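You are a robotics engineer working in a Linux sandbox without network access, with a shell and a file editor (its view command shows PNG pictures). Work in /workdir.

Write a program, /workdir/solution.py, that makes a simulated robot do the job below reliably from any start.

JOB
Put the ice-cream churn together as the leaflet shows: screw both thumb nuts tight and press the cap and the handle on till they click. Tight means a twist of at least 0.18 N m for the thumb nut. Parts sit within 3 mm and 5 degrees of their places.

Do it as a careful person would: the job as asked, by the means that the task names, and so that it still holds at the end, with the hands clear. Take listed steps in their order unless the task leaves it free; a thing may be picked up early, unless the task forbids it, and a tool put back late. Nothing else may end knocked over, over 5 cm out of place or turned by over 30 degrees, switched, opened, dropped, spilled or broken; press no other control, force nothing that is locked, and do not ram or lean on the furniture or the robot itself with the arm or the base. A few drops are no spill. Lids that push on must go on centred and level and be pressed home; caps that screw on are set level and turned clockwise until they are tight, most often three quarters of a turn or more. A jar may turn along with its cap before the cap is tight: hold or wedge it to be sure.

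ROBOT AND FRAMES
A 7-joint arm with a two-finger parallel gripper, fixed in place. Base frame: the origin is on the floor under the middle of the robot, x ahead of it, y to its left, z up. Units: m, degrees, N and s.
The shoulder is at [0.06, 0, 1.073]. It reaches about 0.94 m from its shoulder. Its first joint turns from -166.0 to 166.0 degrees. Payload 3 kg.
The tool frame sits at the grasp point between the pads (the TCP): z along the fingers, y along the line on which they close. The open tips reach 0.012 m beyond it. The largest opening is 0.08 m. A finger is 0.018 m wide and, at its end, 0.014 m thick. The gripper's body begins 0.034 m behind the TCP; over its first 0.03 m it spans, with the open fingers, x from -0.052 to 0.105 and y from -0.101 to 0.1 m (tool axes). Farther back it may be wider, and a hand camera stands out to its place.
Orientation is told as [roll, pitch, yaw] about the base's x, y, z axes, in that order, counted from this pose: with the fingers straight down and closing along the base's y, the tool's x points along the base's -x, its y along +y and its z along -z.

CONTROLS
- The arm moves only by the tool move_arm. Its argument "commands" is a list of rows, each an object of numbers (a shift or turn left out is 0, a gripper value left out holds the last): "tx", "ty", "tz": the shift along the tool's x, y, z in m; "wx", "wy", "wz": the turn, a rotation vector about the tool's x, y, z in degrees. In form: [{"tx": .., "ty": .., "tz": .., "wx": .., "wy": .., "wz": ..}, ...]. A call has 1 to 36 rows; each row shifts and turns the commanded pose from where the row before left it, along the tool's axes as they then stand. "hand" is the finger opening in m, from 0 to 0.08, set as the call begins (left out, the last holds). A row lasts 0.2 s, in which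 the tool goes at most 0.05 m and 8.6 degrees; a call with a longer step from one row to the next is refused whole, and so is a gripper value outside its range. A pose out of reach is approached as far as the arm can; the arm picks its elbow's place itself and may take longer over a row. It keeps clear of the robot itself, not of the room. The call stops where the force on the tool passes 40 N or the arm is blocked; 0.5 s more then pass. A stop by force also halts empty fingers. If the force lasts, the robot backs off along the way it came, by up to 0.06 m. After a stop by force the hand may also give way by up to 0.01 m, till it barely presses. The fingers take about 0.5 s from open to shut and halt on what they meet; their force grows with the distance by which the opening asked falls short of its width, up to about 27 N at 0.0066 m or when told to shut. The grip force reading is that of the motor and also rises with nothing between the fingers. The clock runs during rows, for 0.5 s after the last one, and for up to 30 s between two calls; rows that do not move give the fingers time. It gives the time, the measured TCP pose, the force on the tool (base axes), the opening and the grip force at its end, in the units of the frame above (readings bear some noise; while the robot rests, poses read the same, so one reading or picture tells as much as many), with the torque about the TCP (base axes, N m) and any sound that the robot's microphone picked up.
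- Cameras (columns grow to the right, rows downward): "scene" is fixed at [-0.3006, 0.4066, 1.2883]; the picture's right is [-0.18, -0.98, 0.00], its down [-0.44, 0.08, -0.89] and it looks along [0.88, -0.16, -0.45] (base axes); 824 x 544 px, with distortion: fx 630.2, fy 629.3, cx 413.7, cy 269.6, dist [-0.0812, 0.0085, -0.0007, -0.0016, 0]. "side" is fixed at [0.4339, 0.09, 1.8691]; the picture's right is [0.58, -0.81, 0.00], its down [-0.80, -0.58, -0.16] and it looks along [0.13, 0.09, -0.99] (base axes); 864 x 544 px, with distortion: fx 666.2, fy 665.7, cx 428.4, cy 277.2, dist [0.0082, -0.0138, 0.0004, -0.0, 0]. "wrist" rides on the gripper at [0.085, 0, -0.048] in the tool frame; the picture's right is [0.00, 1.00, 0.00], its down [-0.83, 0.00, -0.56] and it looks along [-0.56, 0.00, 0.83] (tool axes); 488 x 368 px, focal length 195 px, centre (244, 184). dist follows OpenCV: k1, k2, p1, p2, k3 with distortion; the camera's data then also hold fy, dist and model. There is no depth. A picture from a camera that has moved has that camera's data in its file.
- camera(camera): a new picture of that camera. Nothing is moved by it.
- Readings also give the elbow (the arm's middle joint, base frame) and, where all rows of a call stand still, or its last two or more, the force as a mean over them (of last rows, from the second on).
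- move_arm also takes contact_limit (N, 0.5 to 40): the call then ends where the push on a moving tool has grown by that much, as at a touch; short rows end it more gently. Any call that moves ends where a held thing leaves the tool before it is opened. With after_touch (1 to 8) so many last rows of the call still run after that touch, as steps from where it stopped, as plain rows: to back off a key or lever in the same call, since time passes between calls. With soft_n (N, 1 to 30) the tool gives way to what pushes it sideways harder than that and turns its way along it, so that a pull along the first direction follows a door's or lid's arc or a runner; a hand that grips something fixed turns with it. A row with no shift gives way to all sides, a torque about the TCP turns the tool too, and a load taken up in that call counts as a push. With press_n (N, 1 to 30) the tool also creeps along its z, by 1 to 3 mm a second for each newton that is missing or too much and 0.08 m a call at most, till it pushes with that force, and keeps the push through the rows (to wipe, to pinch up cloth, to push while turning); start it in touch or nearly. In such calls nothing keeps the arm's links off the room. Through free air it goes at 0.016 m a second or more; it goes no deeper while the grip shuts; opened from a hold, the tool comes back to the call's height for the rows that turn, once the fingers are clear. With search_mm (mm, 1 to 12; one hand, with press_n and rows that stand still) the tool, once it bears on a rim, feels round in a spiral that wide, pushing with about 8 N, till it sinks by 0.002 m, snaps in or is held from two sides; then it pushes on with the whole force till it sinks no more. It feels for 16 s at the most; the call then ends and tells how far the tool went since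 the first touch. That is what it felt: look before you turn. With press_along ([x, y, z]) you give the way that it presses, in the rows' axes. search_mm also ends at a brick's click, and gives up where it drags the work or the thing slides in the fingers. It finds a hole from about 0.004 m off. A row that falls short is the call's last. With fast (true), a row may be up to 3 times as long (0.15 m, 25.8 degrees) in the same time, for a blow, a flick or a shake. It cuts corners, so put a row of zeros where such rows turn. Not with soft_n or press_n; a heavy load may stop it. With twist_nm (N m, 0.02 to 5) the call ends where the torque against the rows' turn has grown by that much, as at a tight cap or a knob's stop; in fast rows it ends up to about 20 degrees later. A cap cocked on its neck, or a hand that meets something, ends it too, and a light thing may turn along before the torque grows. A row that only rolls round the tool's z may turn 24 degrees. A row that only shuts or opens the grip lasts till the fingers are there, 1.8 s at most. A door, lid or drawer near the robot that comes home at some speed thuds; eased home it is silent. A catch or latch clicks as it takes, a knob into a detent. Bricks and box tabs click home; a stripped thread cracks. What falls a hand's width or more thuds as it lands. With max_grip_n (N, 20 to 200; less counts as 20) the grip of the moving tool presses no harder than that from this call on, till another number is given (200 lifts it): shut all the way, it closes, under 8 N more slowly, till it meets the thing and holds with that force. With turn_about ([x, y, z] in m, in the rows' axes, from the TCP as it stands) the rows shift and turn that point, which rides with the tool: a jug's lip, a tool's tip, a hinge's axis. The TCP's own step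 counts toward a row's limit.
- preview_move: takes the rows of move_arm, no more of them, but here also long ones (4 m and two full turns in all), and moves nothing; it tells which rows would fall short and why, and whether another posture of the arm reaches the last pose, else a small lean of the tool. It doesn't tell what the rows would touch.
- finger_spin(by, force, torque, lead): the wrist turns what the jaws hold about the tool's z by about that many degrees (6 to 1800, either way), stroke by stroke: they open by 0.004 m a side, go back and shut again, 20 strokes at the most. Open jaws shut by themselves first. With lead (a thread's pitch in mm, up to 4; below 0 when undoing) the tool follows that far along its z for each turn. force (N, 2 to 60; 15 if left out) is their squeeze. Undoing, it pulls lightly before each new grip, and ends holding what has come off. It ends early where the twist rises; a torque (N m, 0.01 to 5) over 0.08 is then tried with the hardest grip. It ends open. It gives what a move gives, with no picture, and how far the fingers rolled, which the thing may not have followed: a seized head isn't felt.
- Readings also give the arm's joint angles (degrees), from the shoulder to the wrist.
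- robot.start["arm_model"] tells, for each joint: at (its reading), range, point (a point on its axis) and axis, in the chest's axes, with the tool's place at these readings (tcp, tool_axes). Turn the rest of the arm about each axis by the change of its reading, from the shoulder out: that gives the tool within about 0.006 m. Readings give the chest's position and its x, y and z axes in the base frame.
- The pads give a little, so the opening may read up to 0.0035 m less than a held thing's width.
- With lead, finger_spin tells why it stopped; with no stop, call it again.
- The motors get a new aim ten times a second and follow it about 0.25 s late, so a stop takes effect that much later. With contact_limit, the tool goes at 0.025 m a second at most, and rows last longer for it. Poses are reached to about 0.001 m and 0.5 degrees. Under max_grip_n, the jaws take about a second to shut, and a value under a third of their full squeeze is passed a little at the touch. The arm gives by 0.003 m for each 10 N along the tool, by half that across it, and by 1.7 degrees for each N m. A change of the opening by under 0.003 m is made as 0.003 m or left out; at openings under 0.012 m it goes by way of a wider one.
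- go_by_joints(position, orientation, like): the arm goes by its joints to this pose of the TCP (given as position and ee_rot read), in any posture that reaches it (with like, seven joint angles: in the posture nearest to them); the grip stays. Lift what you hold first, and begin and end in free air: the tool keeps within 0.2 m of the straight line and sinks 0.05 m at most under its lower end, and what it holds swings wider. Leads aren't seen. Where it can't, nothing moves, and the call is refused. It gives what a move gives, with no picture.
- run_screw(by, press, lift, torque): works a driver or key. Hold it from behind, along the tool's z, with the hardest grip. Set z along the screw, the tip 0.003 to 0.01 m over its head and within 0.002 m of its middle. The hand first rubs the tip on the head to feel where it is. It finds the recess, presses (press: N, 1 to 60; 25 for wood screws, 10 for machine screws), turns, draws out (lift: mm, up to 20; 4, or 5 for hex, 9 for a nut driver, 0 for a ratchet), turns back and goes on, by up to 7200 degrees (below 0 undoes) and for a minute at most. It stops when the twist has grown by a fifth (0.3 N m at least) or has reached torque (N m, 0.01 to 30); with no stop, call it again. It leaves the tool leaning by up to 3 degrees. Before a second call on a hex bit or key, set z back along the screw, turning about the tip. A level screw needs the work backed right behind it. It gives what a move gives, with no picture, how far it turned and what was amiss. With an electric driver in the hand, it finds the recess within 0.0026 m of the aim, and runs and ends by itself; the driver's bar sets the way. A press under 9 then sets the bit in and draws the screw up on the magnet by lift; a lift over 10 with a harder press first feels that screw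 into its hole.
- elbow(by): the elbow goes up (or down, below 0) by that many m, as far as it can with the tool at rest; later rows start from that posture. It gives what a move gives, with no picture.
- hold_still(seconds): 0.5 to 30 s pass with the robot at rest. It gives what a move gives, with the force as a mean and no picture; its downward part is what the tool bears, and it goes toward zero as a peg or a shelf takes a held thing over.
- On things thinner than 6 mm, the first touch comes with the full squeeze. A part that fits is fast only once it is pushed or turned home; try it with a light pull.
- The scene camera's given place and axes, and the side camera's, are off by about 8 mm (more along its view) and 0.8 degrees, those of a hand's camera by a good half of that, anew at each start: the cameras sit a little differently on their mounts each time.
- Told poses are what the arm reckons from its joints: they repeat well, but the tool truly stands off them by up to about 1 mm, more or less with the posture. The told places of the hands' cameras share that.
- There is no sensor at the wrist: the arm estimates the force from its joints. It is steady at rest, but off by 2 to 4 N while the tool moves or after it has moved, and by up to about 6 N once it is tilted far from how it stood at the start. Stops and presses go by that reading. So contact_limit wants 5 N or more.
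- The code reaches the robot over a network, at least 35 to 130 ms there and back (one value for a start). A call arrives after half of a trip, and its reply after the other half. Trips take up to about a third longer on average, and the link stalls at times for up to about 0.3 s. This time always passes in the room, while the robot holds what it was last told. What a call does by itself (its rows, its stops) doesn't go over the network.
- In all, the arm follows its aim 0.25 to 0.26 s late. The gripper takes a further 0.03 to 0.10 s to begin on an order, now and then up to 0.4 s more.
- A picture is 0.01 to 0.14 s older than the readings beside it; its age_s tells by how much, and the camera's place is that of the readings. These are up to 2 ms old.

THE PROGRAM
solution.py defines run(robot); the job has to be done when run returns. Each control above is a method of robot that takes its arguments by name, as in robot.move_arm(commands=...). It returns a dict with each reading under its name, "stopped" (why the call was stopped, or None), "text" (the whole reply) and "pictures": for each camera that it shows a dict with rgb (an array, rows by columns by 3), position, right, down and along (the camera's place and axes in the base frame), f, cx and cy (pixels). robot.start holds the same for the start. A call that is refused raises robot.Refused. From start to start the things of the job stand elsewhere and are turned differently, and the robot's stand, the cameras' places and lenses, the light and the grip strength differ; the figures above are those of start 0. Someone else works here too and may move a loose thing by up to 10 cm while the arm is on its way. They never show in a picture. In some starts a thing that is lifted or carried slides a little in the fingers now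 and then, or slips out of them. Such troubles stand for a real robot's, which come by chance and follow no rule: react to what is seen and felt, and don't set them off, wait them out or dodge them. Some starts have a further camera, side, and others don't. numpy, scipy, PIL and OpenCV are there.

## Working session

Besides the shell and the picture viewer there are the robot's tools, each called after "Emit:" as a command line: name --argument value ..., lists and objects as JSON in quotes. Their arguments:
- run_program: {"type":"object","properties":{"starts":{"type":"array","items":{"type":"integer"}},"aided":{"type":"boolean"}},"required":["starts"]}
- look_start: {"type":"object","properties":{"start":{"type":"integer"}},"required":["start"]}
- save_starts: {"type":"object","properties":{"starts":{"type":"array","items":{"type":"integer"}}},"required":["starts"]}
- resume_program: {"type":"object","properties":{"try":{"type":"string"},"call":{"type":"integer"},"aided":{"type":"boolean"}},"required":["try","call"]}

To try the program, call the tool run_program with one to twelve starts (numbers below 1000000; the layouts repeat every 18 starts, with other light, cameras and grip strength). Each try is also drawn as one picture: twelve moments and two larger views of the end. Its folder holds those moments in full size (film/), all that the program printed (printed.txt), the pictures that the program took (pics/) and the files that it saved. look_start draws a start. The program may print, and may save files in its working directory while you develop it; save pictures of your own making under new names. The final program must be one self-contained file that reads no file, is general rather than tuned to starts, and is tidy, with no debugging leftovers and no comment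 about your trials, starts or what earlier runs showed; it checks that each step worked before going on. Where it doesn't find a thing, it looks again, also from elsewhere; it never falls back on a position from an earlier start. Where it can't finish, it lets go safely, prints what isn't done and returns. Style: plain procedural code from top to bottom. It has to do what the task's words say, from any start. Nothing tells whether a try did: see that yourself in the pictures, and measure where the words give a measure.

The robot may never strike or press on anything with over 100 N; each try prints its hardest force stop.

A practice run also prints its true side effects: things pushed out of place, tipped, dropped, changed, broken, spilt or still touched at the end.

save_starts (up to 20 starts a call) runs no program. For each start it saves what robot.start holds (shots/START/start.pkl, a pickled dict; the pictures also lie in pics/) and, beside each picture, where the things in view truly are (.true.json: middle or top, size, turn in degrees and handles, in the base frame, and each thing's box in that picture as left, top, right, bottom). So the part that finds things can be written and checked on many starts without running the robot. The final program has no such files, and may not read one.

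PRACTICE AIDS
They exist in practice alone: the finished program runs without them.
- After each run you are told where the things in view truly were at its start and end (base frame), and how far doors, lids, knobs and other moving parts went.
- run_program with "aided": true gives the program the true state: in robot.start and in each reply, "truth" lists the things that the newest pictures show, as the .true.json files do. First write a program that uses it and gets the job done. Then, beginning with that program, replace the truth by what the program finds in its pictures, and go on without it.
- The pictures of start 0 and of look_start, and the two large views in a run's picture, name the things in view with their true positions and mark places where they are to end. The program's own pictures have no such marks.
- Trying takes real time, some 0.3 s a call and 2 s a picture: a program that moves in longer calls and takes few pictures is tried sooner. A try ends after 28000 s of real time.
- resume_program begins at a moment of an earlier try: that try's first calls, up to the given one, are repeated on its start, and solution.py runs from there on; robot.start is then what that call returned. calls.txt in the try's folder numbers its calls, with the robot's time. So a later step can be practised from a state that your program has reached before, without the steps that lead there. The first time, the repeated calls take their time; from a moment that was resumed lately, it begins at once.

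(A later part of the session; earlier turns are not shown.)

```bash
cd /workdir; cat src/g_find.py
```

```text
# ---------------------------------------------------------------- searching the bench

CELL = 3 * MM
MISSED = {}

# kind: log of red/green, blue/green and brightness against the room's, and how much each varies
COLOURS = {
    "tub": ((0.3, -0.3, -0.4), (0.08, 0.12, 0.5)),
    "can": ((-0.02, 0.03, -0.4), (0.08, 0.1, 0.7)),
    "dasher": ((-0.02, 0.02, 0), (0.1, 0.12, 0.7)),
    "lid": ((0.02, -0.12, 0.3), (0.05, 0.06, 0.3)),
    "bridge": ((-0.57, -0.26, -0.3), (0.18, 0.13, 0.6)),
    "nut": ((0.23, -0.85, -0.3), (0.12, 0.3, 0.5)),
    "bush": ((-0.02, 0.03, 0.5), (0.06, 0.07, 0.3)),
    "crank": ((1.0, -0.09, -1.0), (0.3, 0.13, 0.7)),
    "cap": ((0.18, -1.3, 0.2), (0.1, 0.35, 0.4)),
    "handle": ((0.19, -0.32, 0), (0.07, 0.12, 0.35)),
    "wide board": ((-0.1, 0.1, -0.3), (0.06, 0.06, 0.4)),
    "narrow board": ((-0.1, 0.1, -0.3), (0.06, 0.06, 0.4)),
}

# kind: the tilts that it may rest at, and the step and the range of the headings tried, in degrees
STANCES = {
    "tub": ((0,), 4, 90), "bench": ((0,), 1, 24), "leaflet": ((-36,), 3, 45),
    "wide board": ((0,), 3, 45), "narrow board": ((0,), 3, 45),
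    "can": ((0, 90), 30, 180), "lid": ((0, 12, 160, 180), 90, 180),
    "dasher": ((0, 89, -89), 10, 90), "bridge": ((0, 90), 6, 90),
    "crank": ((0, 35, -35, 90, -90, 180), 15, 180), "handle": ((0, 65, 86, 105, 180), 30, 180),
    "nut": ((0, 25, 50, 90, 130, 155, 180), 45, 180),
    "bush": ((0, 30, 60, 90, 120, 150, 180), 45, 180),
    "cap": ((0, 30, 60, 90, 120, 150, 180), 45, 180),
}
FLAT_ON_TABLE = ("tub", "leaflet", "bench", *BOARDS)


def likeness(kind, tint):
    """From 0 to 1, how well the tints go with the kind's colour."""
    usual, spread = np.float32(COLOURS.get(kind, ((0, 0, 0), (np.inf,) * 3)))
    return np.exp(-0.5 * (((tint - ROOM["tint"] - usual) / spread) ** 2 @ np.ones(3, np.float32)))


def edge_pixels(view, mask):
    """Pixels on edges, the direction of the edge and its clearness."""
    smooth = cv2.GaussianBlur(view["lab"], (0, 0), 0.7)
    slope = (cv2.Sobel(smooth, cv2.CV_32F, 1, 0) + 1j * cv2.Sobel(smooth, cv2.CV_32F, 0, 1)) / 8
    slope = np.sqrt((slope ** 2).sum(2))
    edges = cv2.Canny(np.int16(slope.real * 50), np.int16(slope.imag * 50), 70, 110, L2gradient=True)
    rows, columns = np.nonzero((edges > 0) & mask)
    slope = slope[rows, columns]
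    return np.c_[columns, rows], unit(np.c_[-slope.imag, slope.real]), abs(slope) / (abs(slope) + 3)


def covered(view, names):
    """The pixels within the outlines of the named things."""
    mask = np.zeros(view["free"].shape, np.uint8)
    for name in names:
        points = cloud_of(name)
        points = points[(points - view["T"][:3, 3]) @ view["T"][:3, 2] > 0.02]
        if len(points):
            outline = cv2.convexHull(np.int32(project(view, points)))
            cv2.fillConvexPoly(mask, outline, 1)
            cv2.polylines(mask, [outline], True, 1, 7 if name == "leaflet" else 1)
    return mask > 0


def open_pixels(view, sought):
    """The pixels that look down on the bench and show none of the things found so far."""
    size = view["free"].shape
    pixels = np.argwhere(np.ones((size[0] // 4, size[1] // 4)))[:, ::-1] * 4
    steep = np.uint8(rays(view, pixels)[:, 2] < -0.45).reshape(size[0] // 4, -1)
    taken = covered(view, set(WORLD) - {sought, *BOARDS, *HELD})
    return (cv2.resize(steep, size[::-1]) > 0) & view["free"] & ~taken


def chart(views, frame, half_size, sought):
    """Maps of what the views show at a height over the table: edges, and a kind's colour."""
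    corner = frame @ pose(p=[-half_size[0], -half_size[1], 0])
    size = tuple(int(2 * half / CELL) for half in half_size)
    masks = [open_pixels(view, sought) for view in views]
    edges = [edge_pixels(view, mask) for view, mask in zip(views, masks)]
    likes = [likeness(kind_of(sought), view["tints"]) * mask for view, mask in zip(views, masks)]

    def cell_to_pixel(view, height):
        lens = np.array([[view["f"], 0, view["centre"][0]], [0, view["f"], view["centre"][1]], [0, 0, 1]])
        T = inv(view["T"]) @ shifted(corner, height * UP)
        return lens @ T[:3, [0, 1, 3]] * [CELL, CELL, 1]

    def laid_flat(images, height):
        return sum(cv2.warpPerspective(np.float32(image), cell_to_pixel(view, height), size,
                                       flags=cv2.INTER_LINEAR | cv2.WARP_INVERSE_MAP)
                   for view, image in zip(views, images))

    @cache
    def edge_map(height):
        """Level edges as two parts of their doubled direction, and upright edges."""
        level, upright = np.zeros(size[::-1], complex), np.zeros(size[::-1])
        for view, (pixels, along, clear) in zip(views, edges):
            to_cell = inv(cell_to_pixel(view, height)).T
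            ends = [np.c_[p, np.ones(len(p))] @ to_cell for p in (pixels, pixels + along)]
            a, b = (end[:, :2] / end[:, 2:] for end in ends)
            ok = (a >= 0).all(1) & (a < np.array(size) - 1).all(1)
            cells, way = tuple(np.int32(a[ok] + 0.5).T[::-1]), (b - a)[ok] @ [1, 1j]
            outward = unit(a[ok] - apply(inv(corner), view["T"][:3, 3])[:2] / CELL) @ [1, 1j]
            np.add.at(level, cells, clear[ok] * way ** 2 / abs(way))
            np.add.at(upright, cells, clear[ok] * ((way / outward) ** 2 / abs(way)).real)
        field = 3 * cv2.GaussianBlur(np.dstack([level.real, level.imag, upright]), (0, 0), 1.2)
        return cv2.split(np.float32(field / (laid_flat(masks, height)[..., None] + [0.5, 0.5, 6])))

    @cache
    def colour_map(height):
        return laid_flat(likes, height) / (laid_flat(masks, height) + 0.5)

    return dict(corner=corner, edge_map=edge_map, colour_map=colour_map, views=views)


def resting(kind, R, spot=(0, 0, 0)):
    """The pose of a part turned by R that rests with its middle over the spot."""
    part = SHAPES[kind]
    return pose(R, spot - (R @ part["middle"]) * [1, 1, 0] - UP * (part["cloud"] @ R[2]).min())


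def add_shifted(total, image, shift, weight):
    """total[cell] += weight * image[cell + shift]"""
    dx, dy = np.int32(np.round(shift[:2] / CELL))
    rows, columns = total.shape
    if abs(dx) < columns and abs(dy) < rows:
        total[max(0, -dy):rows - max(0, dy), max(0, -dx):columns - max(0, dx)] += (
            np.float32(weight) * image[max(0, dy):rows - max(0, -dy), max(0, dx):columns - max(0, -dx)])


def match_map(maps, kind, T, lift):
    """For each cell, how well the part would fit there when turned as T."""
    if kind == "dasher" and T[2, 2] > 0.9:
        return np.mean([maps["edge_map"](step * 0.008)[2] for step in range(6, 23, 2)], 0)
    part, eye = SHAPES[kind], apply(T, SHAPES[kind]["middle"]) + [0.01, 0.02, 1]
    points, directions = contour(part["solids"], apply(inv(T), eye), part["size"] / 14)
    points, ways = apply(T, points), directions @ T[:3, :3].T
    ok = (abs(ways[:, 2]) < 0.9) & ~hidden(kind, T, points, eye)
    total = np.zeros_like(maps["edge_map"](0)[0])
    for point, way in zip(points[ok], unit(ways[ok, :2]) @ [1, 1j]):
        real, imaginary, _ = maps["edge_map"](round((point[2] + lift) / 0.008) * 0.008)
        add_shifted(total, real, point, (way ** 2).real / ok.sum())
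        add_shifted(total, imaginary, point, (way ** 2).imag / ok.sum())
    if kind not in COLOURS:
        return total
    top = apply(T, surface(part["solids"], part["size"] / 9))
    top = top[~hidden(kind, T, top, eye) & (top[:, 2] > 0.9 * np.median(top[:, 2]))]
    top = top[::len(top) // 30 + 1]
    colour = np.zeros_like(total)
    for point in top:
        add_shifted(colour, maps["colour_map"](round(np.median(top[:, 2]) + lift, 2)), point, 1 / len(top))
    return np.maximum(total + 0.1, 0) * colour


def candidates(maps, kind, turns, count, allowed):
    """The likeliest poses of the kind among the given turns of it, at the allowed spots."""
    size = maps["edge_map"](0)[0].shape
    cells = np.argwhere(np.ones(size))[:, ::-1] * CELL
    spots = apply(maps["corner"], np.c_[cells, np.zeros(len(cells))])
    lifts = (floor_under(spots) - ROOM["table"]).reshape(size).round(3) * (kind not in FLAT_ON_TABLE)
    poses = [resting(kind, R) for R in turns]
    matches = np.array([sum(match_map(maps, kind, T, lift) * (lifts == lift) for lift in np.unique(lifts))
                        for T in poses])
    best, found = matches.max(0) * allowed(spots).reshape(size), []
    while len(found) < count and best.max() > 0:
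        row, column = np.unravel_index(best.argmax(), size)
        T = poses[matches[:, row, column].argmax()]
        found.append(maps["corner"] @ shifted(T, [column * CELL, row * CELL, lifts[row, column]]))
        cv2.circle(best, (int(column), int(row)), 7, -1, -1)
    return found


def stances(kind):
    """Turns that cover the ways in which a thing of this kind may stand, lean or lie."""
    tilts, step, limit = STANCES[kind]
    yaws = ROOM["right"] + np.arange(-limit, limit, step)
    if not SHAPES[kind]["round"]:
        return [about(UP, yaw) @ about(X, tilt) for tilt in tilts for yaw in yaws]
    return [about(UP, yaw) @ about(Y, tilt) for tilt in tilts for yaw in (yaws if tilt % 180 else [0])]


def shown(view, kind, T, others):
    """The points of the part's surface that the view shows, and their share of its near side."""
    cloud, eye = SHAPES[kind]["cloud"], view["T"][:3, 3]
    points = apply(T, cloud[::len(cloud) // 150 + 1])
    points = points[~hidden(kind, T, points, eye)]
    ok = in_sight(view, project(view, points))
    for other, where in others:
        ok[ok] = ~hidden(other, where, points[ok], eye)
    return points[ok], ok.sum() / max(len(ok), 1)


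def best_views(views, kind, T, others, count=5):
    """The views that show the part best."""
    middle = apply(T, SHAPES[kind]["middle"])
    worth = [shown(view, kind, T, others)[1] / norm(view["T"][:3, 3] - middle) for view in views]
    return [views[i] for i in np.argsort(worth)[::-1][:count] if worth[i] > 0.3 * max(worth)]


def tints_at(view, points):
    pixels = project(view, points)
    columns, rows = np.int32(pixels[in_sight(view, pixels)] + 0.5).T
    return view["tints"][rows, columns]


def height_over_floor(kind, T):
    cloud = apply(T, SHAPES[kind]["cloud"][::3])
    return (cloud[:, 2] - floor_under(cloud, 4 * MM)).min()


def plausibility(kind, T, views, others):
    """From 0 to 1: it has its colour, its bore is dark, it rests on the floor and is in nothing."""
    likes, bright_bores = [0.0], []
    for view in views:
        tints = tints_at(view, shown(view, kind, T, others)[0])
        likes += list(likeness(kind, tints))
        mouth = tints_at(view, T[None, :3, 3])
        if kind in ("cap", "handle") and len(tints) and len(mouth):
            if angle(view["T"][:3, 3] - T[:3, 3], -T[:3, 2]) < 70:
                bright_bores.append(mouth[0, 2] > np.median(tints[:, 2]) - 0.1)
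    cloud = apply(T, SHAPES[kind]["cloud"][::3])
    sunk = (floor_under(cloud, -4 * MM) - cloud[:, 2]).max() * (kind not in FLAT_ON_TABLE)
    overlap = sum(inside(SHAPES[other]["solids"], apply(inv(where), cloud)).mean()
                  for other, where in others)
    return (np.mean(likes) ** 0.3 * (0.75 if bright_bores and all(bright_bores) else 1)
            * np.interp(sunk / MM, [1.5, 8], [1, 0.5]) * np.interp(overlap, [0.03, 0.2], [1, 0.5])
            * np.interp(height_over_floor(kind, T) / MM, [2, 4], [1, 0.85]))


def best_fit(kind, guesses, views, others, freedom=ANY_WAY):
    """Fit from every guess, going on with the better ones only: (pose, score) of the best."""
    for spans, kept in (((5,), 12), ((4, 2.5), 4), ((2.5, 1.5, 1.5, 1.5), 1)):
        fits = [fit(kind, T, views, spans, freedom, others) for T in guesses]
        fits = [(T, float(score * plausibility(kind, T, views, others))) for T, score in fits]
        fits = sorted(fits, key=lambda f: -f[1])[:kept]
        guesses = [T for T, _ in fits]
    return fits[0]


def post_score(T, views):
    """How green the views are where a tub at T has its posts."""
    spots = apply(T, lattice([-STUD_X, 0, 0.08], [STUD_X, 0, 0.14], 0.01))
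    spots = spots[norm((spots - T[:3, 3])[:, :2], axis=1) > 0.097]
    return sum(likeness("bridge", tints_at(view, spots)).sum() for view in views)


def guesses_at(kind, T, views):
    """The poses that a thing seen roughly at T may have."""
    if kind == "tub":
        T = fit(kind, T, views, (14, 10, 6, 4), SLIDING)[0]
    middle = SHAPES[kind]["middle"]
    spot = apply(T, middle)
    if kind not in FLAT_ON_TABLE and height_over_floor(kind, T) > 0.02:
        turns = stances(kind)
        if not SHAPES[kind]["round"]:
            axis = UP if kind == "dasher" else X
            turns = [T[:3, :3] @ about(axis, roll) for roll in range(0, 360, 30)]
        return [pose(R, spot - R @ middle) for R in turns]
    spot[2] = ROOM["table"] if kind in FLAT_ON_TABLE else floor_under(spot[None])[0]
    guesses = [resting(kind, R, spot) for R in stances(kind)]
    if kind == "tub":
        return sorted(guesses, key=lambda guess: post_score(guess, views))[-6:]
    if SHAPES[kind]["round"] or kind == "dasher":
        return guesses
    return [guess for guess in guesses
            if abs(wrap(heading(guess[:3, 0]) - heading(T[:3, 0]), 180)) < 1.1 * STANCES[kind][1]]


def may_lie_at(name, spots):
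    """Which of the spots are on the bench and not taken by something else."""
    ok = np.ones(len(spots), bool)
    if "bench" in ROOM:
        ok = (abs(apply(inv(ROOM["bench"]), spots)[:, :2]) < SHAPES["bench"]["high"][:2] + 0.01).all(1)
    for other in set(WORLD) - {name, *HELD}:
        if name in BOARDS or other not in BOARDS and name != "bench":
            outline = cv2.convexHull(np.int32(cloud_of(other)[:, :2] / MM))[:, 0] * MM
            sides = np.roll(outline, -1, 0) - outline
            inward = np.c_[-sides[:, 1], sides[:, 0]]
            close = norm((spots - middle_of(other))[:, :2], axis=1) < SHAPES[kind_of(other)]["size"]
            ok[close] &= (spots[close, :2] @ inward.T < (outline * inward).sum(1)).any(1)
    return ok


def unvisited(name, spots):
    """Which of the spots lie away from those where the part was sought closely in vain."""
    return cdist(spots, [(0, 0, 0), *MISSED.get(name, [])]).min(1) > 0.025


def recognise(name, T, views):
    """The (pose, score) of the named thing, seen roughly at T, whichever way it lies."""
    kind, others = kind_of(name), neighbours(name, T)
    views = best_views(views, kind, T, others)
    if not views:
        return T, 0.0
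    freedom = SLIDING if kind in FLAT_ON_TABLE else ANY_WAY
    guesses = guesses_at(kind, T, views) + [T] * (kind != "tub")
    T, score = best_fit(kind, guesses, views, others, freedom)
    if SHAPES[kind]["round"] and (kind != "can" or abs(T[2, 2]) < 0.7):
        ends = np.linspace(0.6, 1.5, 7) * SHAPES[kind]["high"][2]
        flipped = [T @ pose(about(X, 180), end * UP) for end in ends]
        T, score = max((T, score), best_fit(kind, flipped, views, others), key=lambda f: f[1])
    if kind == "bridge":
        fits = [fit(kind, T @ pose(p=shift * MM * X), views, (4, 2.5, 1.5), ANY_WAY, others, T[:3, 0])
                for shift in range(-56, 57, 8)]
        T, score = best_fit(kind, [max(fits, key=lambda f: f[1])[0]], views, others)
    return T, score


def search(name, views, centre, reach, count=5):
    """Look for the named thing in the views, round the centre; gives the best (pose, score)."""
    kind = kind_of(name)
    span = reach + SHAPES[kind]["size"] / 2
    maps = chart(views, pose(p=[*centre[:2], ROOM["table"]]), (span, span), name)
    turns = [R for R in stances(kind) if not 0.1 < abs(R[2, 2]) < 0.99 or kind == "leaflet"]

    def allowed(spots):
        close = norm((spots - centre)[:, :2], axis=1) < reach
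        return close & may_lie_at(name, spots) & unvisited(name, spots + 0.015 * UP)

    groups = [turns[:1], [R for R in turns if R[2, 2] < 0.9]] if kind == "dasher" else [turns]
    finds = [recognise(name, T, views)
             for group in groups for T in candidates(maps, kind, group, count, allowed)]
    if not finds:
        return None, 0.0
    return recognise(name, max(finds, key=lambda find: find[1])[0], views)


def clues(view, name):
    """Two maps of the view: the named part's colour, and the nearness of unexplained edges."""
    things = neighbours(name, WORLD["tub"])
    mask = view["free"] & (covered(view, ["tub"]) | ~covered(view, ["leaflet"]))
    unexplained = np.uint8(mask)
    for kind, T in things + [(board, WORLD[board]) for board in BOARDS]:
        points, directions = seen_edges(kind, T, view, things)
        half = directions * SHAPES[kind]["size"] / 100
        lines = project(view, apply(T, np.stack([points - half, points + half], 1)))
        cv2.polylines(unexplained, np.int32(lines + 0.5), False, 0, 2)
    plain = np.ones_like(unexplained)
    plain[tuple(edge_pixels(view, unexplained > 0)[0].T[::-1])] = 0
    nearness = np.exp(-cv2.distanceTransform(plain, cv2.DIST_L2, 3) / 2)
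    colour = np.sqrt(likeness(kind_of(name), view["tints"])) * mask
    spread = SHAPES[kind_of(name)]["size"] * view["f"] / norm(view["T"][:3, 3] - top_of("tub"))
    return colour * (1 - cv2.blur(colour, (int(2 * spread) + 1,) * 2)), nearness


def search_on_churn(name, views):
    """Look for a part that lies on the churn or leans on it; random poses climb uphill."""
    kind, dice = kind_of(name), np.random.default_rng(len(MISSED.get(name, [])))
    part, maps = SHAPES[kind], [clues(view, name) for view in views]
    creases = contour(part["solids"], X, part["size"] / 40)[0]
    samples = [dice.choice(points, 30) - part["middle"] for points in (part["cloud"], creases)]
    churn = np.vstack([cloud_of(other) for other in ("tub", *FITTED)])
    tree, touch = cKDTree(churn), 0.004 + part["size"] / 12

    def rate(turns, spots):
        clouds = [np.float32(p @ turns.transpose(0, 2, 1) + spots[:, None]) for p in samples]
        colour, edges = (np.mean([sample(images[k], project(view, clouds[k]), cv2.BORDER_CONSTANT)
                                  for view, images in zip(views, maps)], (0, 2)) for k in (0, 1))
        gaps = tree.query(clouds[0], distance_upper_bound=touch)[0]
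        free = (gaps > 3 * MM) & (clouds[0][..., 2] > ROOM["table"])
        return colour * edges * free.mean(1) ** 2 * (gaps.min(1) < touch)

    turns = Rotation.from_quat(dice.normal(size=(30000, 4))).as_matrix()
    spots = dice.choice(churn, len(turns)) - np.einsum("nij,nj->ni", turns, dice.choice(samples[0], len(turns)))
    best = np.argsort(rate(turns, spots))[-200:]
    turns, spots = turns[best], spots[best]
    for step in np.geomspace(0.01, 0.002, 12):
        jumps = dice.normal(size=(len(spots), 20, 6)) * step * np.linspace(0, 1.5, 20)[:, None]
        spins = Rotation.from_rotvec(jumps[..., 3:].reshape(-1, 3) * 4 / part["size"]).as_matrix()
        turns, spots = spins @ turns.repeat(20, 0), (spots[:, None] + jumps[..., :3]).reshape(-1, 3)
        worth = rate(turns, spots)
        best = worth.reshape(-1, 20).argmax(1) + np.arange(0, len(worth), 20)
        turns, spots, worth = turns[best], spots[best], worth[best]
    finds, worth = [], worth * unvisited(name, spots)
    while len(finds) < 6 and worth.max() > 0:
        R, spot = turns[worth.argmax()], spots[worth.argmax()]
        log("  aloft", float(worth.max()), name=name, T=pose(R, spot - R @ part["middle"]))  #D
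        finds.append(recognise(name, pose(R, spot - R @ part["middle"]), views))
        log("     ->", finds[-1][1], name=name, T=finds[-1][0])  #D
        worth[norm(spots - spot, axis=1) < 0.015] = 0
    return max(finds, key=lambda find: find[1], default=(None, 0.0))
```

```bash
cd /workdir; cat src/h_plan.py src/i_look.py
```

```text
# ---------------------------------------------------------------- choosing how to hold a part

# kind: the steepest slant of the fingers to its axis for fitting it, in degrees
STEEPEST = {"can": 40, "dasher": 60, "lid": 60, "bridge": 40, "nut": 50, "bush": 45, "crank": 45,
            "cap": 75, "handle": 75}

# kind: spots to take it by, as x, y, z, the width there (mm) and the axis that the fingers close on
GRIPS = {
    "can": [(0, 46.7, 104, 3, "y")],
    "dasher": [(0, 0, 169.5, 7.8, "y"), (0, 0, 169.5, 7.8, "x")],
    "lid": [(0, 0, 22, 31.8, "y")],
    "bridge": [(x, 0, 7, 37.6, "y") for x in (-20, 20, -35, 35, -50, 50)],
    "nut": [(0, 0, 10.7, 27.6, "y")],
    "bush": [(0, 0, 16, 28, "y")],
    "crank": [(0, 0, 11, 23.6, "y")],
    "cap": [(0, 0, 8, 19.2, "y")],
    "handle": [(0, 0, 35, 26, "y")],
}

# kind: further spots, which only serve to put it down elsewhere
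SPARE_GRIPS = {
    "dasher": [(0, 0, z, 11.8, axis) for z in (110, 140) for axis in "xy"]
              + [(x, 0, 55, 76, "z") for x in (-38, 38)],
    "lid": [(0, 50.7, 3, 3.4, "y"), (42, 0, 10, 4, "z")],
    "bridge": [(x, 0, 6, 37.6, "y") for x in (-20, 20, -75, 75)]
              + [(x, y, 6, 12, "z") for x in (-25, 25, -70, 70) for y in (-12, 12)],
    "crank": [(x, 0, 5, 15.6, "y") for x in (30, 55)] + [(61, 0, 22, 8.6, axis) for axis in "xy"],
    "nut": [(0, 0, 8, 16, "z")],
    "bush": [(0, 0, 10.5, 21, "z")],
}
SKEWS = {"crank": (-24, -12, 12, 24), "bridge": (-40, -30, -15, 15, 30, 40)}
CLOSING = {"x": about(UP, 90), "y": np.eye(3), "z": about(X, 90)}
APPROACH = 0.05
CLEAR = 0.03
LEAST_GAP = 1.2 * MM
DEAD_ENDS = {}


def levelled(T):
    """A round part's pose, spun so that its y axis is level."""
    y = np.cross(UP, T[:3, 2]) if angle(T[:3, 2], UP) % 180 > 0.01 else Y
    return pose(np.c_[np.cross(unit(y), T[:3, 2]), unit(y), T[:3, 2]], T[:3, 3])


def spun(T, degrees):
    return T @ pose(about(UP, degrees))


def grip_options(name, spots, steepest=180, step=15, skews=(0,)):
    """(cost, form of the grip, tool pose to take the part, tool pose in its frame), cheapest first.

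    Round parts are tried from a side every step degrees.
    A grip with a skew meets the part's faces at an angle and turns the part as it shuts.
    """
    kind, options = kind_of(name), []
    sides, rolls = [WORLD[name]], (0, 180)
    if SHAPES[kind]["round"]:
        sides = [spun(levelled(WORLD[name]), spin) for spin in range(0, 360, step)]
    slants = range(-steepest, steepest + 1, 5)
    for T, spot, roll, skew, slant in product(sides, spots, rolls, skews, slants):
        if roll and SHAPES[kind]["round"] and spot[:2] == (0, 0):
            continue
        axes = CLOSING[spot[4]] @ hand_axes(roll, slant)
        twist = about(X if kind == "crank" else UP, skew)
        R = T[:3, :3] @ twist @ axes
        sideways, lean = abs(angle(R[:, 1], UP) - 90), angle(R[:, 2], -UP)
        if sideways > 25 or lean > 56:
            continue
        at = np.array(spot[:3]) * MM
        lever = norm((T[:3, :3] @ (at - SHAPES[kind]["middle"]))[:2]) / MM
        for dx, dz in lattice([-6, 0], [6, 9], 3):
            cost = (angle(axes[:, 2], -UP) / 15 + (lean / 40) ** 2 + sideways / 15 + lever / 40
                    + (dx ** 2 + (dz - 3) ** 2) / 40 + abs(skew) / 8)
            hold = pose(axes) @ pose(p=[-dx * MM, 0, -dz * MM])
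            form = spot, roll, slant, dx, dz
            options.append((cost, form, T @ pose(twist, at) @ hold, shifted(hold, at)))
    return sorted(options, key=lambda option: option[0])


def opening_cost(tool, width, points, with_part):
    """The widest opening with which the hand gets in and out at the tool pose: (cost, opening)."""
    if hand_gap(tool, width, points, FINGER_BOXES) < LEAST_GAP:
        return None
    way = between(tool, back(tool, APPROACH), 0.015)
    for cost, play in ((0, 16), (0.4, 10), (1.5, 6), (1.5, 28), (1.5, 42)):
        opening = min(width + play * MM, 0.08)
        gap = hand_gap(tool, opening, points)
        if gap > LEAST_GAP and all(hand_gap(T, opening, with_part) > LEAST_GAP for T in way):
            return cost + max(0, 3 - gap / MM) / 3, opening
    return None


def hold_rater(name, where, rise):
    """A function that rates a tool pose for taking or leaving the part there: (cost, opening)."""
    far, efforts = obstacles(name), {}
    points = near(far, where[:3, 3], 0.33)
    with_part = np.vstack([points, cloud_of(name, where)])

    def effort(tool):
        key = (*tool[:3, :2].round(2).flat, *(tool[:3, 3] / 0.02).round())
        if key not in efforts:
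            efforts[key] = fits_arm(tool, far)
        return np.inf if efforts[key] is None else efforts[key]

    def rate(tool, width):
        room, top = opening_cost(tool, width, points, with_part), shifted(tool, rise * UP)
        if not room or angle(tool[:3, 2], -UP) > 80 or effort(tool) == np.inf:
            return np.inf, None
        if any(hand_gap(T, width, points) < LEAST_GAP for T in between(tool, top, 0.02)):
            return np.inf, None
        tight = max(0, 1 - hand_gap(tool, room[1], points, FINGER_BOXES) / 0.01)
        return room[0] + 2 * tight + max(map(effort, (tool, top, back(tool, APPROACH)))), room[1]

    return rate


def plan_move(name, options, lift, choices, rise):
    """How to take the part and leave it at a pose of the first of the choices that allows it.

    It is lifted straight up by lift, and lowered from rise over the goal. Gives None if none does.
    """
    rate_taking, plan, least = hold_rater(name, WORLD[name], lift), None, np.inf
    taking = cache(lambda index, width: rate_taking(options[index][2], width))
    for goals in choices:
        rate_leaving, leaving, patience = hold_rater(name, goals[0], rise), {}, 60
        for index, (cost, form, take, grip) in enumerate(options):
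            if cost + 0.3 >= least or patience == 0:
                break
            if form in leaving and cost + min(rating[0] for rating in leaving[form]) >= least:
                continue
            width = form[0][3] * MM
            take_cost, opening = taking(index, width)
            patience -= plan is not None
            if cost + take_cost >= least:
                continue
            if form not in leaving:
                leaving[form] = [rate_leaving(goal @ grip, width) for goal in goals]
            for goal, (leave_cost, release) in zip(goals, leaving[form]):
                rolling = abs(roll_for(goal @ grip) - roll_for(take)) / 360
                if cost + take_cost + leave_cost + rolling < least:
                    least = cost + take_cost + leave_cost + rolling
                    plan = dict(take=take, opening=opening, width=width, grip=inv(grip), lift=lift,
                                goal=goal, rise=rise, release=release)
                    plan["cost"] = least  #D
        if plan:
            break
    return plan


def free_spot(name):
    """A spot with room all round it, off the boards' edges and within easy reach."""
    inner = SHAPES["bench"]["high"] - (0.06 + SHAPES[kind_of(name)]["size"] / 2) * (X + Y)
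    spots = apply(ROOM["bench"], lattice(-inner, inner, 0.02))
    spots[:, 2] = floor_under(spots)
    room = cdist(spots, obstacles(name, *BOARDS)[::5]).min(1)
    edge = cdist(spots, np.vstack([cloud_of(board)[::3] for board in BOARDS])).min(1)
    reach = norm((spots - ARM["point"][0])[:, :2], axis=1)
    worth = np.minimum(room, 0.17) + 1.5 * np.minimum(edge, 0.06) - 0.3 * abs(reach - 0.53)
    return spots[np.argmax(worth - 0.1 * norm(spots - ROOM["middle"], axis=1))]


def dasher_stand():
    return WORLD["narrow board"] @ pose(p=SHAPES["narrow board"]["foot"])


def dead_end(name, T):
    """Whether the part has lain like this before, and could not be fitted from there."""
    part = SHAPES[kind_of(name)]
    axes = [2] if part["round"] or abs(T[2, 2]) > 0.9 and name == "dasher" else [0, 2]
    return any(norm(apply(T - old, part["middle"])) < 0.02
               and all(angle(T[:3, k], old[:3, k]) < 25 for k in axes)
               for old in DEAD_ENDS.get(name, []))


def open_places(name):
    """Choices of poses in the open for the part: upright, or else on its side for a second turn."""
    kind, spot, points = kind_of(name), free_spot(name), obstacles(name)
    yaws, turns = range(0, 360, 45), [about(Y, tilt) for tilt in (0, 8, -8, 16, -16)]
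    if kind == "dasher":
        turns = [about(X, tilt) for tilt in (89, -89)]
    elif kind == "bridge":
        turns = [about(X, tilt) for tilt in (0, 180, 65, -65)]
    elif kind == "lid":
        turns += [about(Y, tilt) for tilt in (40, -40, 70, -70)]
    elif kind == "crank":
        turns += [about(Y, -90), about(X, 90), about(X, -90), about(X, 180)]
    elif angle(WORLD[name][:3, 2], UP) > 45:
        turns += [about(Y, tilt) for tilt in (90, -90, 100, -100, 110, -110)]
    choices = [[resting(kind, about(UP, yaw) @ R, spot) for yaw in yaws] for R in turns]
    choices = [[T for T in goals if part_gap(name, shifted(T, 4 * MM * UP), points) > 3 * MM]
               for goals in choices]
    if kind == "dasher":
        choices.insert(0, [spun(dasher_stand(), yaw) for yaw in yaws])
    choices = [[T for T in goals if not dead_end(name, T)] for goals in choices]
    return [goals for goals in choices if goals]


def plan_restanding(name, lift):
    """How to put the part down in the open, or None."""
    kind, choices = kind_of(name), open_places(name)
    spots, skews = GRIPS[kind] + SPARE_GRIPS.get(kind, []), SKEWS.get(kind, (0,))
    return (plan_move(name, grip_options(name, spots), lift, choices, CLEAR)
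            or plan_move(name, grip_options(name, GRIPS[kind], 180, 5, skews), lift, choices, CLEAR))


def plan_setting_down(name):
    """(goal, rise, opening) for leaving the part in the open as it sits in the hand, or None."""
    for goals in open_places(name):
        rate = hold_rater(name, goals[0], CLEAR)
        ratings = [rate(goal @ inv(HELD[name]), NOW["width"]) for goal in goals]
        best = np.argmin([cost for cost, _ in ratings])
        if ratings[best][1]:
            return goals[best], CLEAR, ratings[best][1]
    return None


def plan_shove(name):
    """Tool poses (from, to) for pushing the part with shut fingers to more room, or None."""
    cloud, middle, points = cloud_of(name), middle_of(name), obstacles(name)
    tall, with_part = points[points[:, 2] > ROOM["table"] + 0.03][::5], np.vstack([points, cloud])

    def room(step):
        return min(norm((tall - middle - step)[:, :2], axis=1).min(), 0.15)

    options = []
    for way, length in product(circle(1, 0, 24), (0.03, 0.06, 0.09)):
        line = (cloud - middle)[abs(np.cross(way, cloud - middle)[:, 2]) < 0.012] @ way
        start = middle + way * (line.min() - 0.024)
        start[2] = floor_under(cloud).max() + 0.018
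        steps = np.linspace(0.01 * way, length * way, 5) + 3 * MM * UP
        if (may_lie_at(name, middle[None] + 1.5 * length * way)[0]
                and all(part_gap(name, shifted(WORLD[name], step), points) > MM for step in steps)):
            options.append((room(length * way) - room(0), start, (length + 0.012) * way))
    for gain, start, step in sorted(options, key=lambda option: -option[0]):
        for lean, yaw in product((0, 20, -20, 35, -35), range(0, 360, 15)) if gain > 5 * MM else ():
            tool = pose(hand_axes(yaw, lean), start)
            coming, going = between(tool, back(tool, APPROACH)), between(tool, shifted(tool, step))
            if (all(hand_gap(T, 0.0, with_part) > LEAST_GAP for T in coming)
                    and all(hand_gap(T, 0.0, points) > LEAST_GAP for T in going)
                    and all(fits_arm(T, points) is not None for T in (tool, going[-1]))):
                return tool, going[-1]
    return None


def upright_hand(point, width, name, yaws=range(0, 360, 15)):
    """The easiest pose with the fingers straight down at the point, on the named part."""
    points, options = obstacles(name), []
    for yaw in yaws:
        tool = pose(hand_axes(yaw), point)
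        effort = fits_arm(tool, points)
        if effort is not None and hand_gap(tool, width, points) > LEAST_GAP:
            options.append((effort + abs(posture(tool)[6] - ARM["range"][6].mean()) / 100, yaw))
    if not options:
        raise Trouble("the hand can't get at the %s" % name)
    return pose(hand_axes(min(options)[1]), point)


# ---------------------------------------------------------------- finding and measuring the things

HIGH = 1.15
LOOSE = ("can", "lid", "bridge", "crank", "handle", "cap", "nut 1", "nut 2", "bush")
FITTED = []
FOUND = 0.24
SURE = 0.4

# where the hand looks from, in the tub's frame: x, y, z, yaw from straight ahead and lean
BENCH_SPOTS = ((0.3, -0.12, 0.31, 0, 5), (0.24, -0.02, 0.31, -90, 5), (0, -0.12, 0.33, 0, 10),
               (-0.3, -0.12, 0.31, 0, 5), (-0.24, -0.02, 0.31, 90, 5))
TUB_SPOTS = ((-0.09, -0.06, 0.27, -55, -22), (0, -0.02, 0.29, -90, 0), (0.07, 0, 0.27, -60, 25),
             (0, -0.02, 0.29, -45, 0), (0, -0.02, 0.29, 0, 0), (0.09, -0.06, 0.27, 55, -22),
             (0, -0.02, 0.29, 45, 0), (-0.07, 0, 0.27, 60, 25), (0, -0.02, 0.29, 90, 0),
             (0, -0.02, 0.29, 160, 0))
SPARE_SPOTS = ((0.35, -0.05, 0.27, 60, 0), (0.2, -0.16, 0.27, -40, 0), (0.17, 0.02, 0.29, 30, 0),
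               (-0.17, 0.02, 0.29, -30, 0), (-0.15, -0.16, 0.27, 40, 0), (-0.35, -0.05, 0.27, -60, 0))


def glance(robot, T):
    """A list with the view from a high pose; empty where the arm can't get there."""
    joints = posture(T)
    return [snap(robot)] if joints is not None and by_joints(robot, T, joints) else []


def glances(robot, spots):
    """Views from the spots, which lie higher than anything near them."""
    tub, views = WORLD["tub"], []
    go(robot, shifted(NOW["tool"], UP * max(tub[2, 3] + 0.29 - NOW["tool"][2, 3], 0)))
    for x, y, z, yaw, lean in spots:
        axes = hand_axes(heading(tub[:3, 1]) + yaw, lean)
        views += glance(robot, pose(axes, apply(tub, [x, y, z])))
    return views


def usual_tint(views):
    return np.median([np.median(view["tints"][view["free"]], 0) for view in views], 0)


def spot_tub(robot):
    """Find the tub roughly, starting where the scene camera points."""
    scene, shoulder = robot.start["pictures"]["scene"], ARM["point"][0] * [1, 1, 0]
    eye, along = np.array(scene["position"]), np.array(scene["along"])
    aim = eye + along * (ROOM["table"] - eye[2]) / along[2]
    go(robot, shifted(NOW["tool"], UP * (HIGH - NOW["tool"][2, 3])))
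    for aside in (0, 25, -25, 50, -50):
        yaw = bearing(aim) + aside
        ahead = about(UP, yaw) @ X
        views = glance(robot, pose(hand_axes(yaw), shoulder + 0.4 * ahead + HIGH * UP))
        if views:
            ROOM.update(right=yaw - 90, tint=usual_tint(views))
            T, score = search("tub", views, shoulder + 0.6 * ahead, 0.4, 3)
            log("first look", score, T)  #D
            if score > 0.15:
                ROOM["right"] = bearing(T[:3, 3]) - 90
                return recognise("tub", T, views)[0]
    raise Trouble("the tub was not found")


def calibrate(robot):
    """Measure the camera's mount and the tub; gives the views of the whole bench."""
    for _ in range(3):
        WORLD["tub"] = spot_tub(robot)
        wide, close = glances(robot, BENCH_SPOTS), glances(robot, TUB_SPOTS)
        views = wide + close
        ROOM["tint"] = usual_tint(views)
        matches = mount_from_features(views, matched_features(views))
        views = [mounted(view) for view in views]
        T = fit("tub", recognise("tub", WORLD["tub"], close)[0], close, freedom=UPRIGHT)[0]
        T, score = fit("tub", mount_from_tub(close, T), close, (1.5,), UPRIGHT)
        log("calibrated", matches, score, T, MOUNT["error"][:3, 3], name="tub", T=T)  #D
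        if matches > 100 and score > 0.3:
            WORLD["tub"] = T
            ROOM.update(table=T[2, 3], middle=T[:3, 3], right=heading(T[:3, 0]), sharpness=score)
            return [mounted(view) for view in views]
        del WORLD["tub"]
    raise Trouble("the tub could not be measured")


def survey(robot):
    """Find the bench and everything on it."""
    views, spare = calibrate(robot), list(SPARE_SPOTS)

    def find(name, ahead, reach, count, least):
        centre = apply(WORLD["tub"], ahead * Y)
        T, score = search(name, views, centre, reach, count)
        if score < least and spare:
            views.extend(glances(robot, spare))
            spare.clear()
            T, score = search(name, views, centre, reach, count)
        if T is None:
            raise Trouble("the %s was not found" % name)
        log("survey", score, name=name, T=T)  #D
        return T

    ROOM["bench"] = bench = find("bench", 0, 0.25, 2, 0.05)
    half = SHAPES["bench"]["high"]
    ROOM["walls"] = [(apply(bench, half * side), -bench[:3, :3] @ side) for side in (X, Y)]
    WORLD["leaflet"] = find("leaflet", 0.3, 0.15, 2, 0.05)
    for name in BOARDS:
        WORLD[name] = find(name, 0, 0.45, 2, 0.1)
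    T = dasher_stand()
    guesses = [spun(T, yaw) for yaw in range(-90, 90, 10)]
    WORLD["dasher"] = best_fit("dasher", guesses, best_views(views, "dasher", T, []), [], SLIDING)[0]
    for name in LOOSE:
        WORLD[name] = find(name, 0, 0.6, 3 if SHAPES[kind_of(name)]["size"] > 0.08 else 6, FOUND)


def close_views(robot, name, count, views=()):
    """The given views and that many more of the named thing, each from a new side."""
    views = list(views)
    for _ in range(count):
        distance = 0.04 + 0.45 * SHAPES[kind_of(name)]["size"]
        views.append(look_at(robot, middle_of(name), distance, views, name))
    return views


def find_again(robot, name):
    """Search the whole bench, and the churn's top, for a part that is not where it was."""
    views = glances(robot, BENCH_SPOTS + TUB_SPOTS)
    follow_tub(robot, views[-len(TUB_SPOTS)::2])
    finds = [search(name, views, WORLD["tub"][:3, 3], 0.6, 6)]
    if finds[0][1] < SURE:
        finds.append(search_on_churn(name, views))
    if max(score for _, score in finds) < FOUND:
        finds.append(search(name, views + glances(robot, SPARE_SPOTS), WORLD["tub"][:3, 3], 0.6, 6))
    T, score = max(finds, key=lambda find: find[1])
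    log("find again", score, [round(f[1], 2) for f in finds], name=name, T=T)  #D
    if score < 0.6 * FOUND:
        MISSED.pop(name, None)
        raise Trouble("the %s was not found" % name)
    return T


def move_churn(T):
    """Set the tub's pose, and move what is in it along."""
    change = T @ inv(WORLD["tub"])
    for name in [name for name in WORLD if name not in HELD and in_churn(name)] + ["tub"]:
        WORLD[name] = change @ WORLD[name]


def in_churn(name):
    x, y, z = apply(inv(WORLD["tub"]), middle_of(name))
    return name != "tub" and np.hypot(x, y) < 0.115 and z > 0.04 and z - SHAPES[kind_of(name)]["middle"][2] > 0.012


def fit_tub(views, spans=(6, 4, 2.5, 1.5, 1.5)):
    others = [(kind_of(name), WORLD[name]) for name in WORLD if name not in HELD and in_churn(name)]
    others += [(kind_of(name), NOW["tool"] @ grip) for name, grip in HELD.items()]
    return fit("tub", WORLD["tub"], views, spans, SLIDING, others)


def follow_tub(robot, views):
    """Bring the tub's pose up to date; tells whether it still stood where the views looked."""
    T, score = fit_tub(views)
    log("tub", score, name="tub", T=T)  #D
    if score > 0.6 * ROOM["sharpness"]:
        move_churn(T)
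        return True
    views = glances(robot, TUB_SPOTS[::2])
    rest = {name: WORLD.pop(name) for name in list(WORLD) if name not in HELD and in_churn(name)}
    T, score = search("tub", views, WORLD["tub"][:3, 3], 0.15, 2)
    WORLD.update(rest)
    log("tub again", score, name="tub", T=T)  #D
    if score < 0.1:
        raise Trouble("the tub was not found again")
    move_churn(T)
    return False


def fit_in_churn(name, views):
    """The (pose, score) of a part that was put into the churn."""
    kind, T, freedom = kind_of(name), WORLD[name], ANY_WAY
    if kind == "dasher":
        arm = SHAPES[kind]["middle"]
        freedom = np.array([[*np.cross(axis, arm), *axis] for axis in np.eye(3)] + [[0, 0, 1, 0, 0, 0]])
    fits = [fit(kind, shifted(T, z * MM * UP), views, (4, 2.5, 1.5, 1.5), freedom, neighbours(name, T))
            for z in (0, 4, 8, -4, -8)]
    return max(fits, key=lambda f: f[1])


def locate(name, views):
    """The (pose, score) of the part in close views; a middling fit is checked by a search."""
    aloft = in_churn(name)
    seated = aloft and norm((WORLD[name] - seat_of(name))[:2, 3]) < 6 * MM
    T, score = fit_in_churn(name, views) if seated else recognise(name, WORLD[name], views)
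    log("measured", score, name=name, T=T)  #D
    if score > (FOUND if seated else SURE):
        return T, score
    other = search_on_churn(name, views) if aloft else search(name, views, middle_of(name), 0.14)
    log("searched", other[1], name=name, T=other[0])  #D
    return other if other[1] > max(score, FOUND) + 0.04 else (T, score)


def measure(robot, name):
    """Look closely at the named part, wherever it has got to, and set its pose."""
    for _ in range(5):
        if name not in WORLD:
            WORLD[name] = find_again(robot, name)
        aim = middle_of(name)
        views = close_views(robot, name, 3)
        if (name == "tub" or in_churn(name)) and not follow_tub(robot, views):
            continue
        if name == "tub":
            return
        WORLD[name], score = locate(name, views)
        if score < FOUND:
            MISSED.setdefault(name, []).append(aim)
            del WORLD[name]
        elif norm(middle_of(name) - aim) < 0.02:
            return
    raise Trouble("the %s could not be measured" % name)
```

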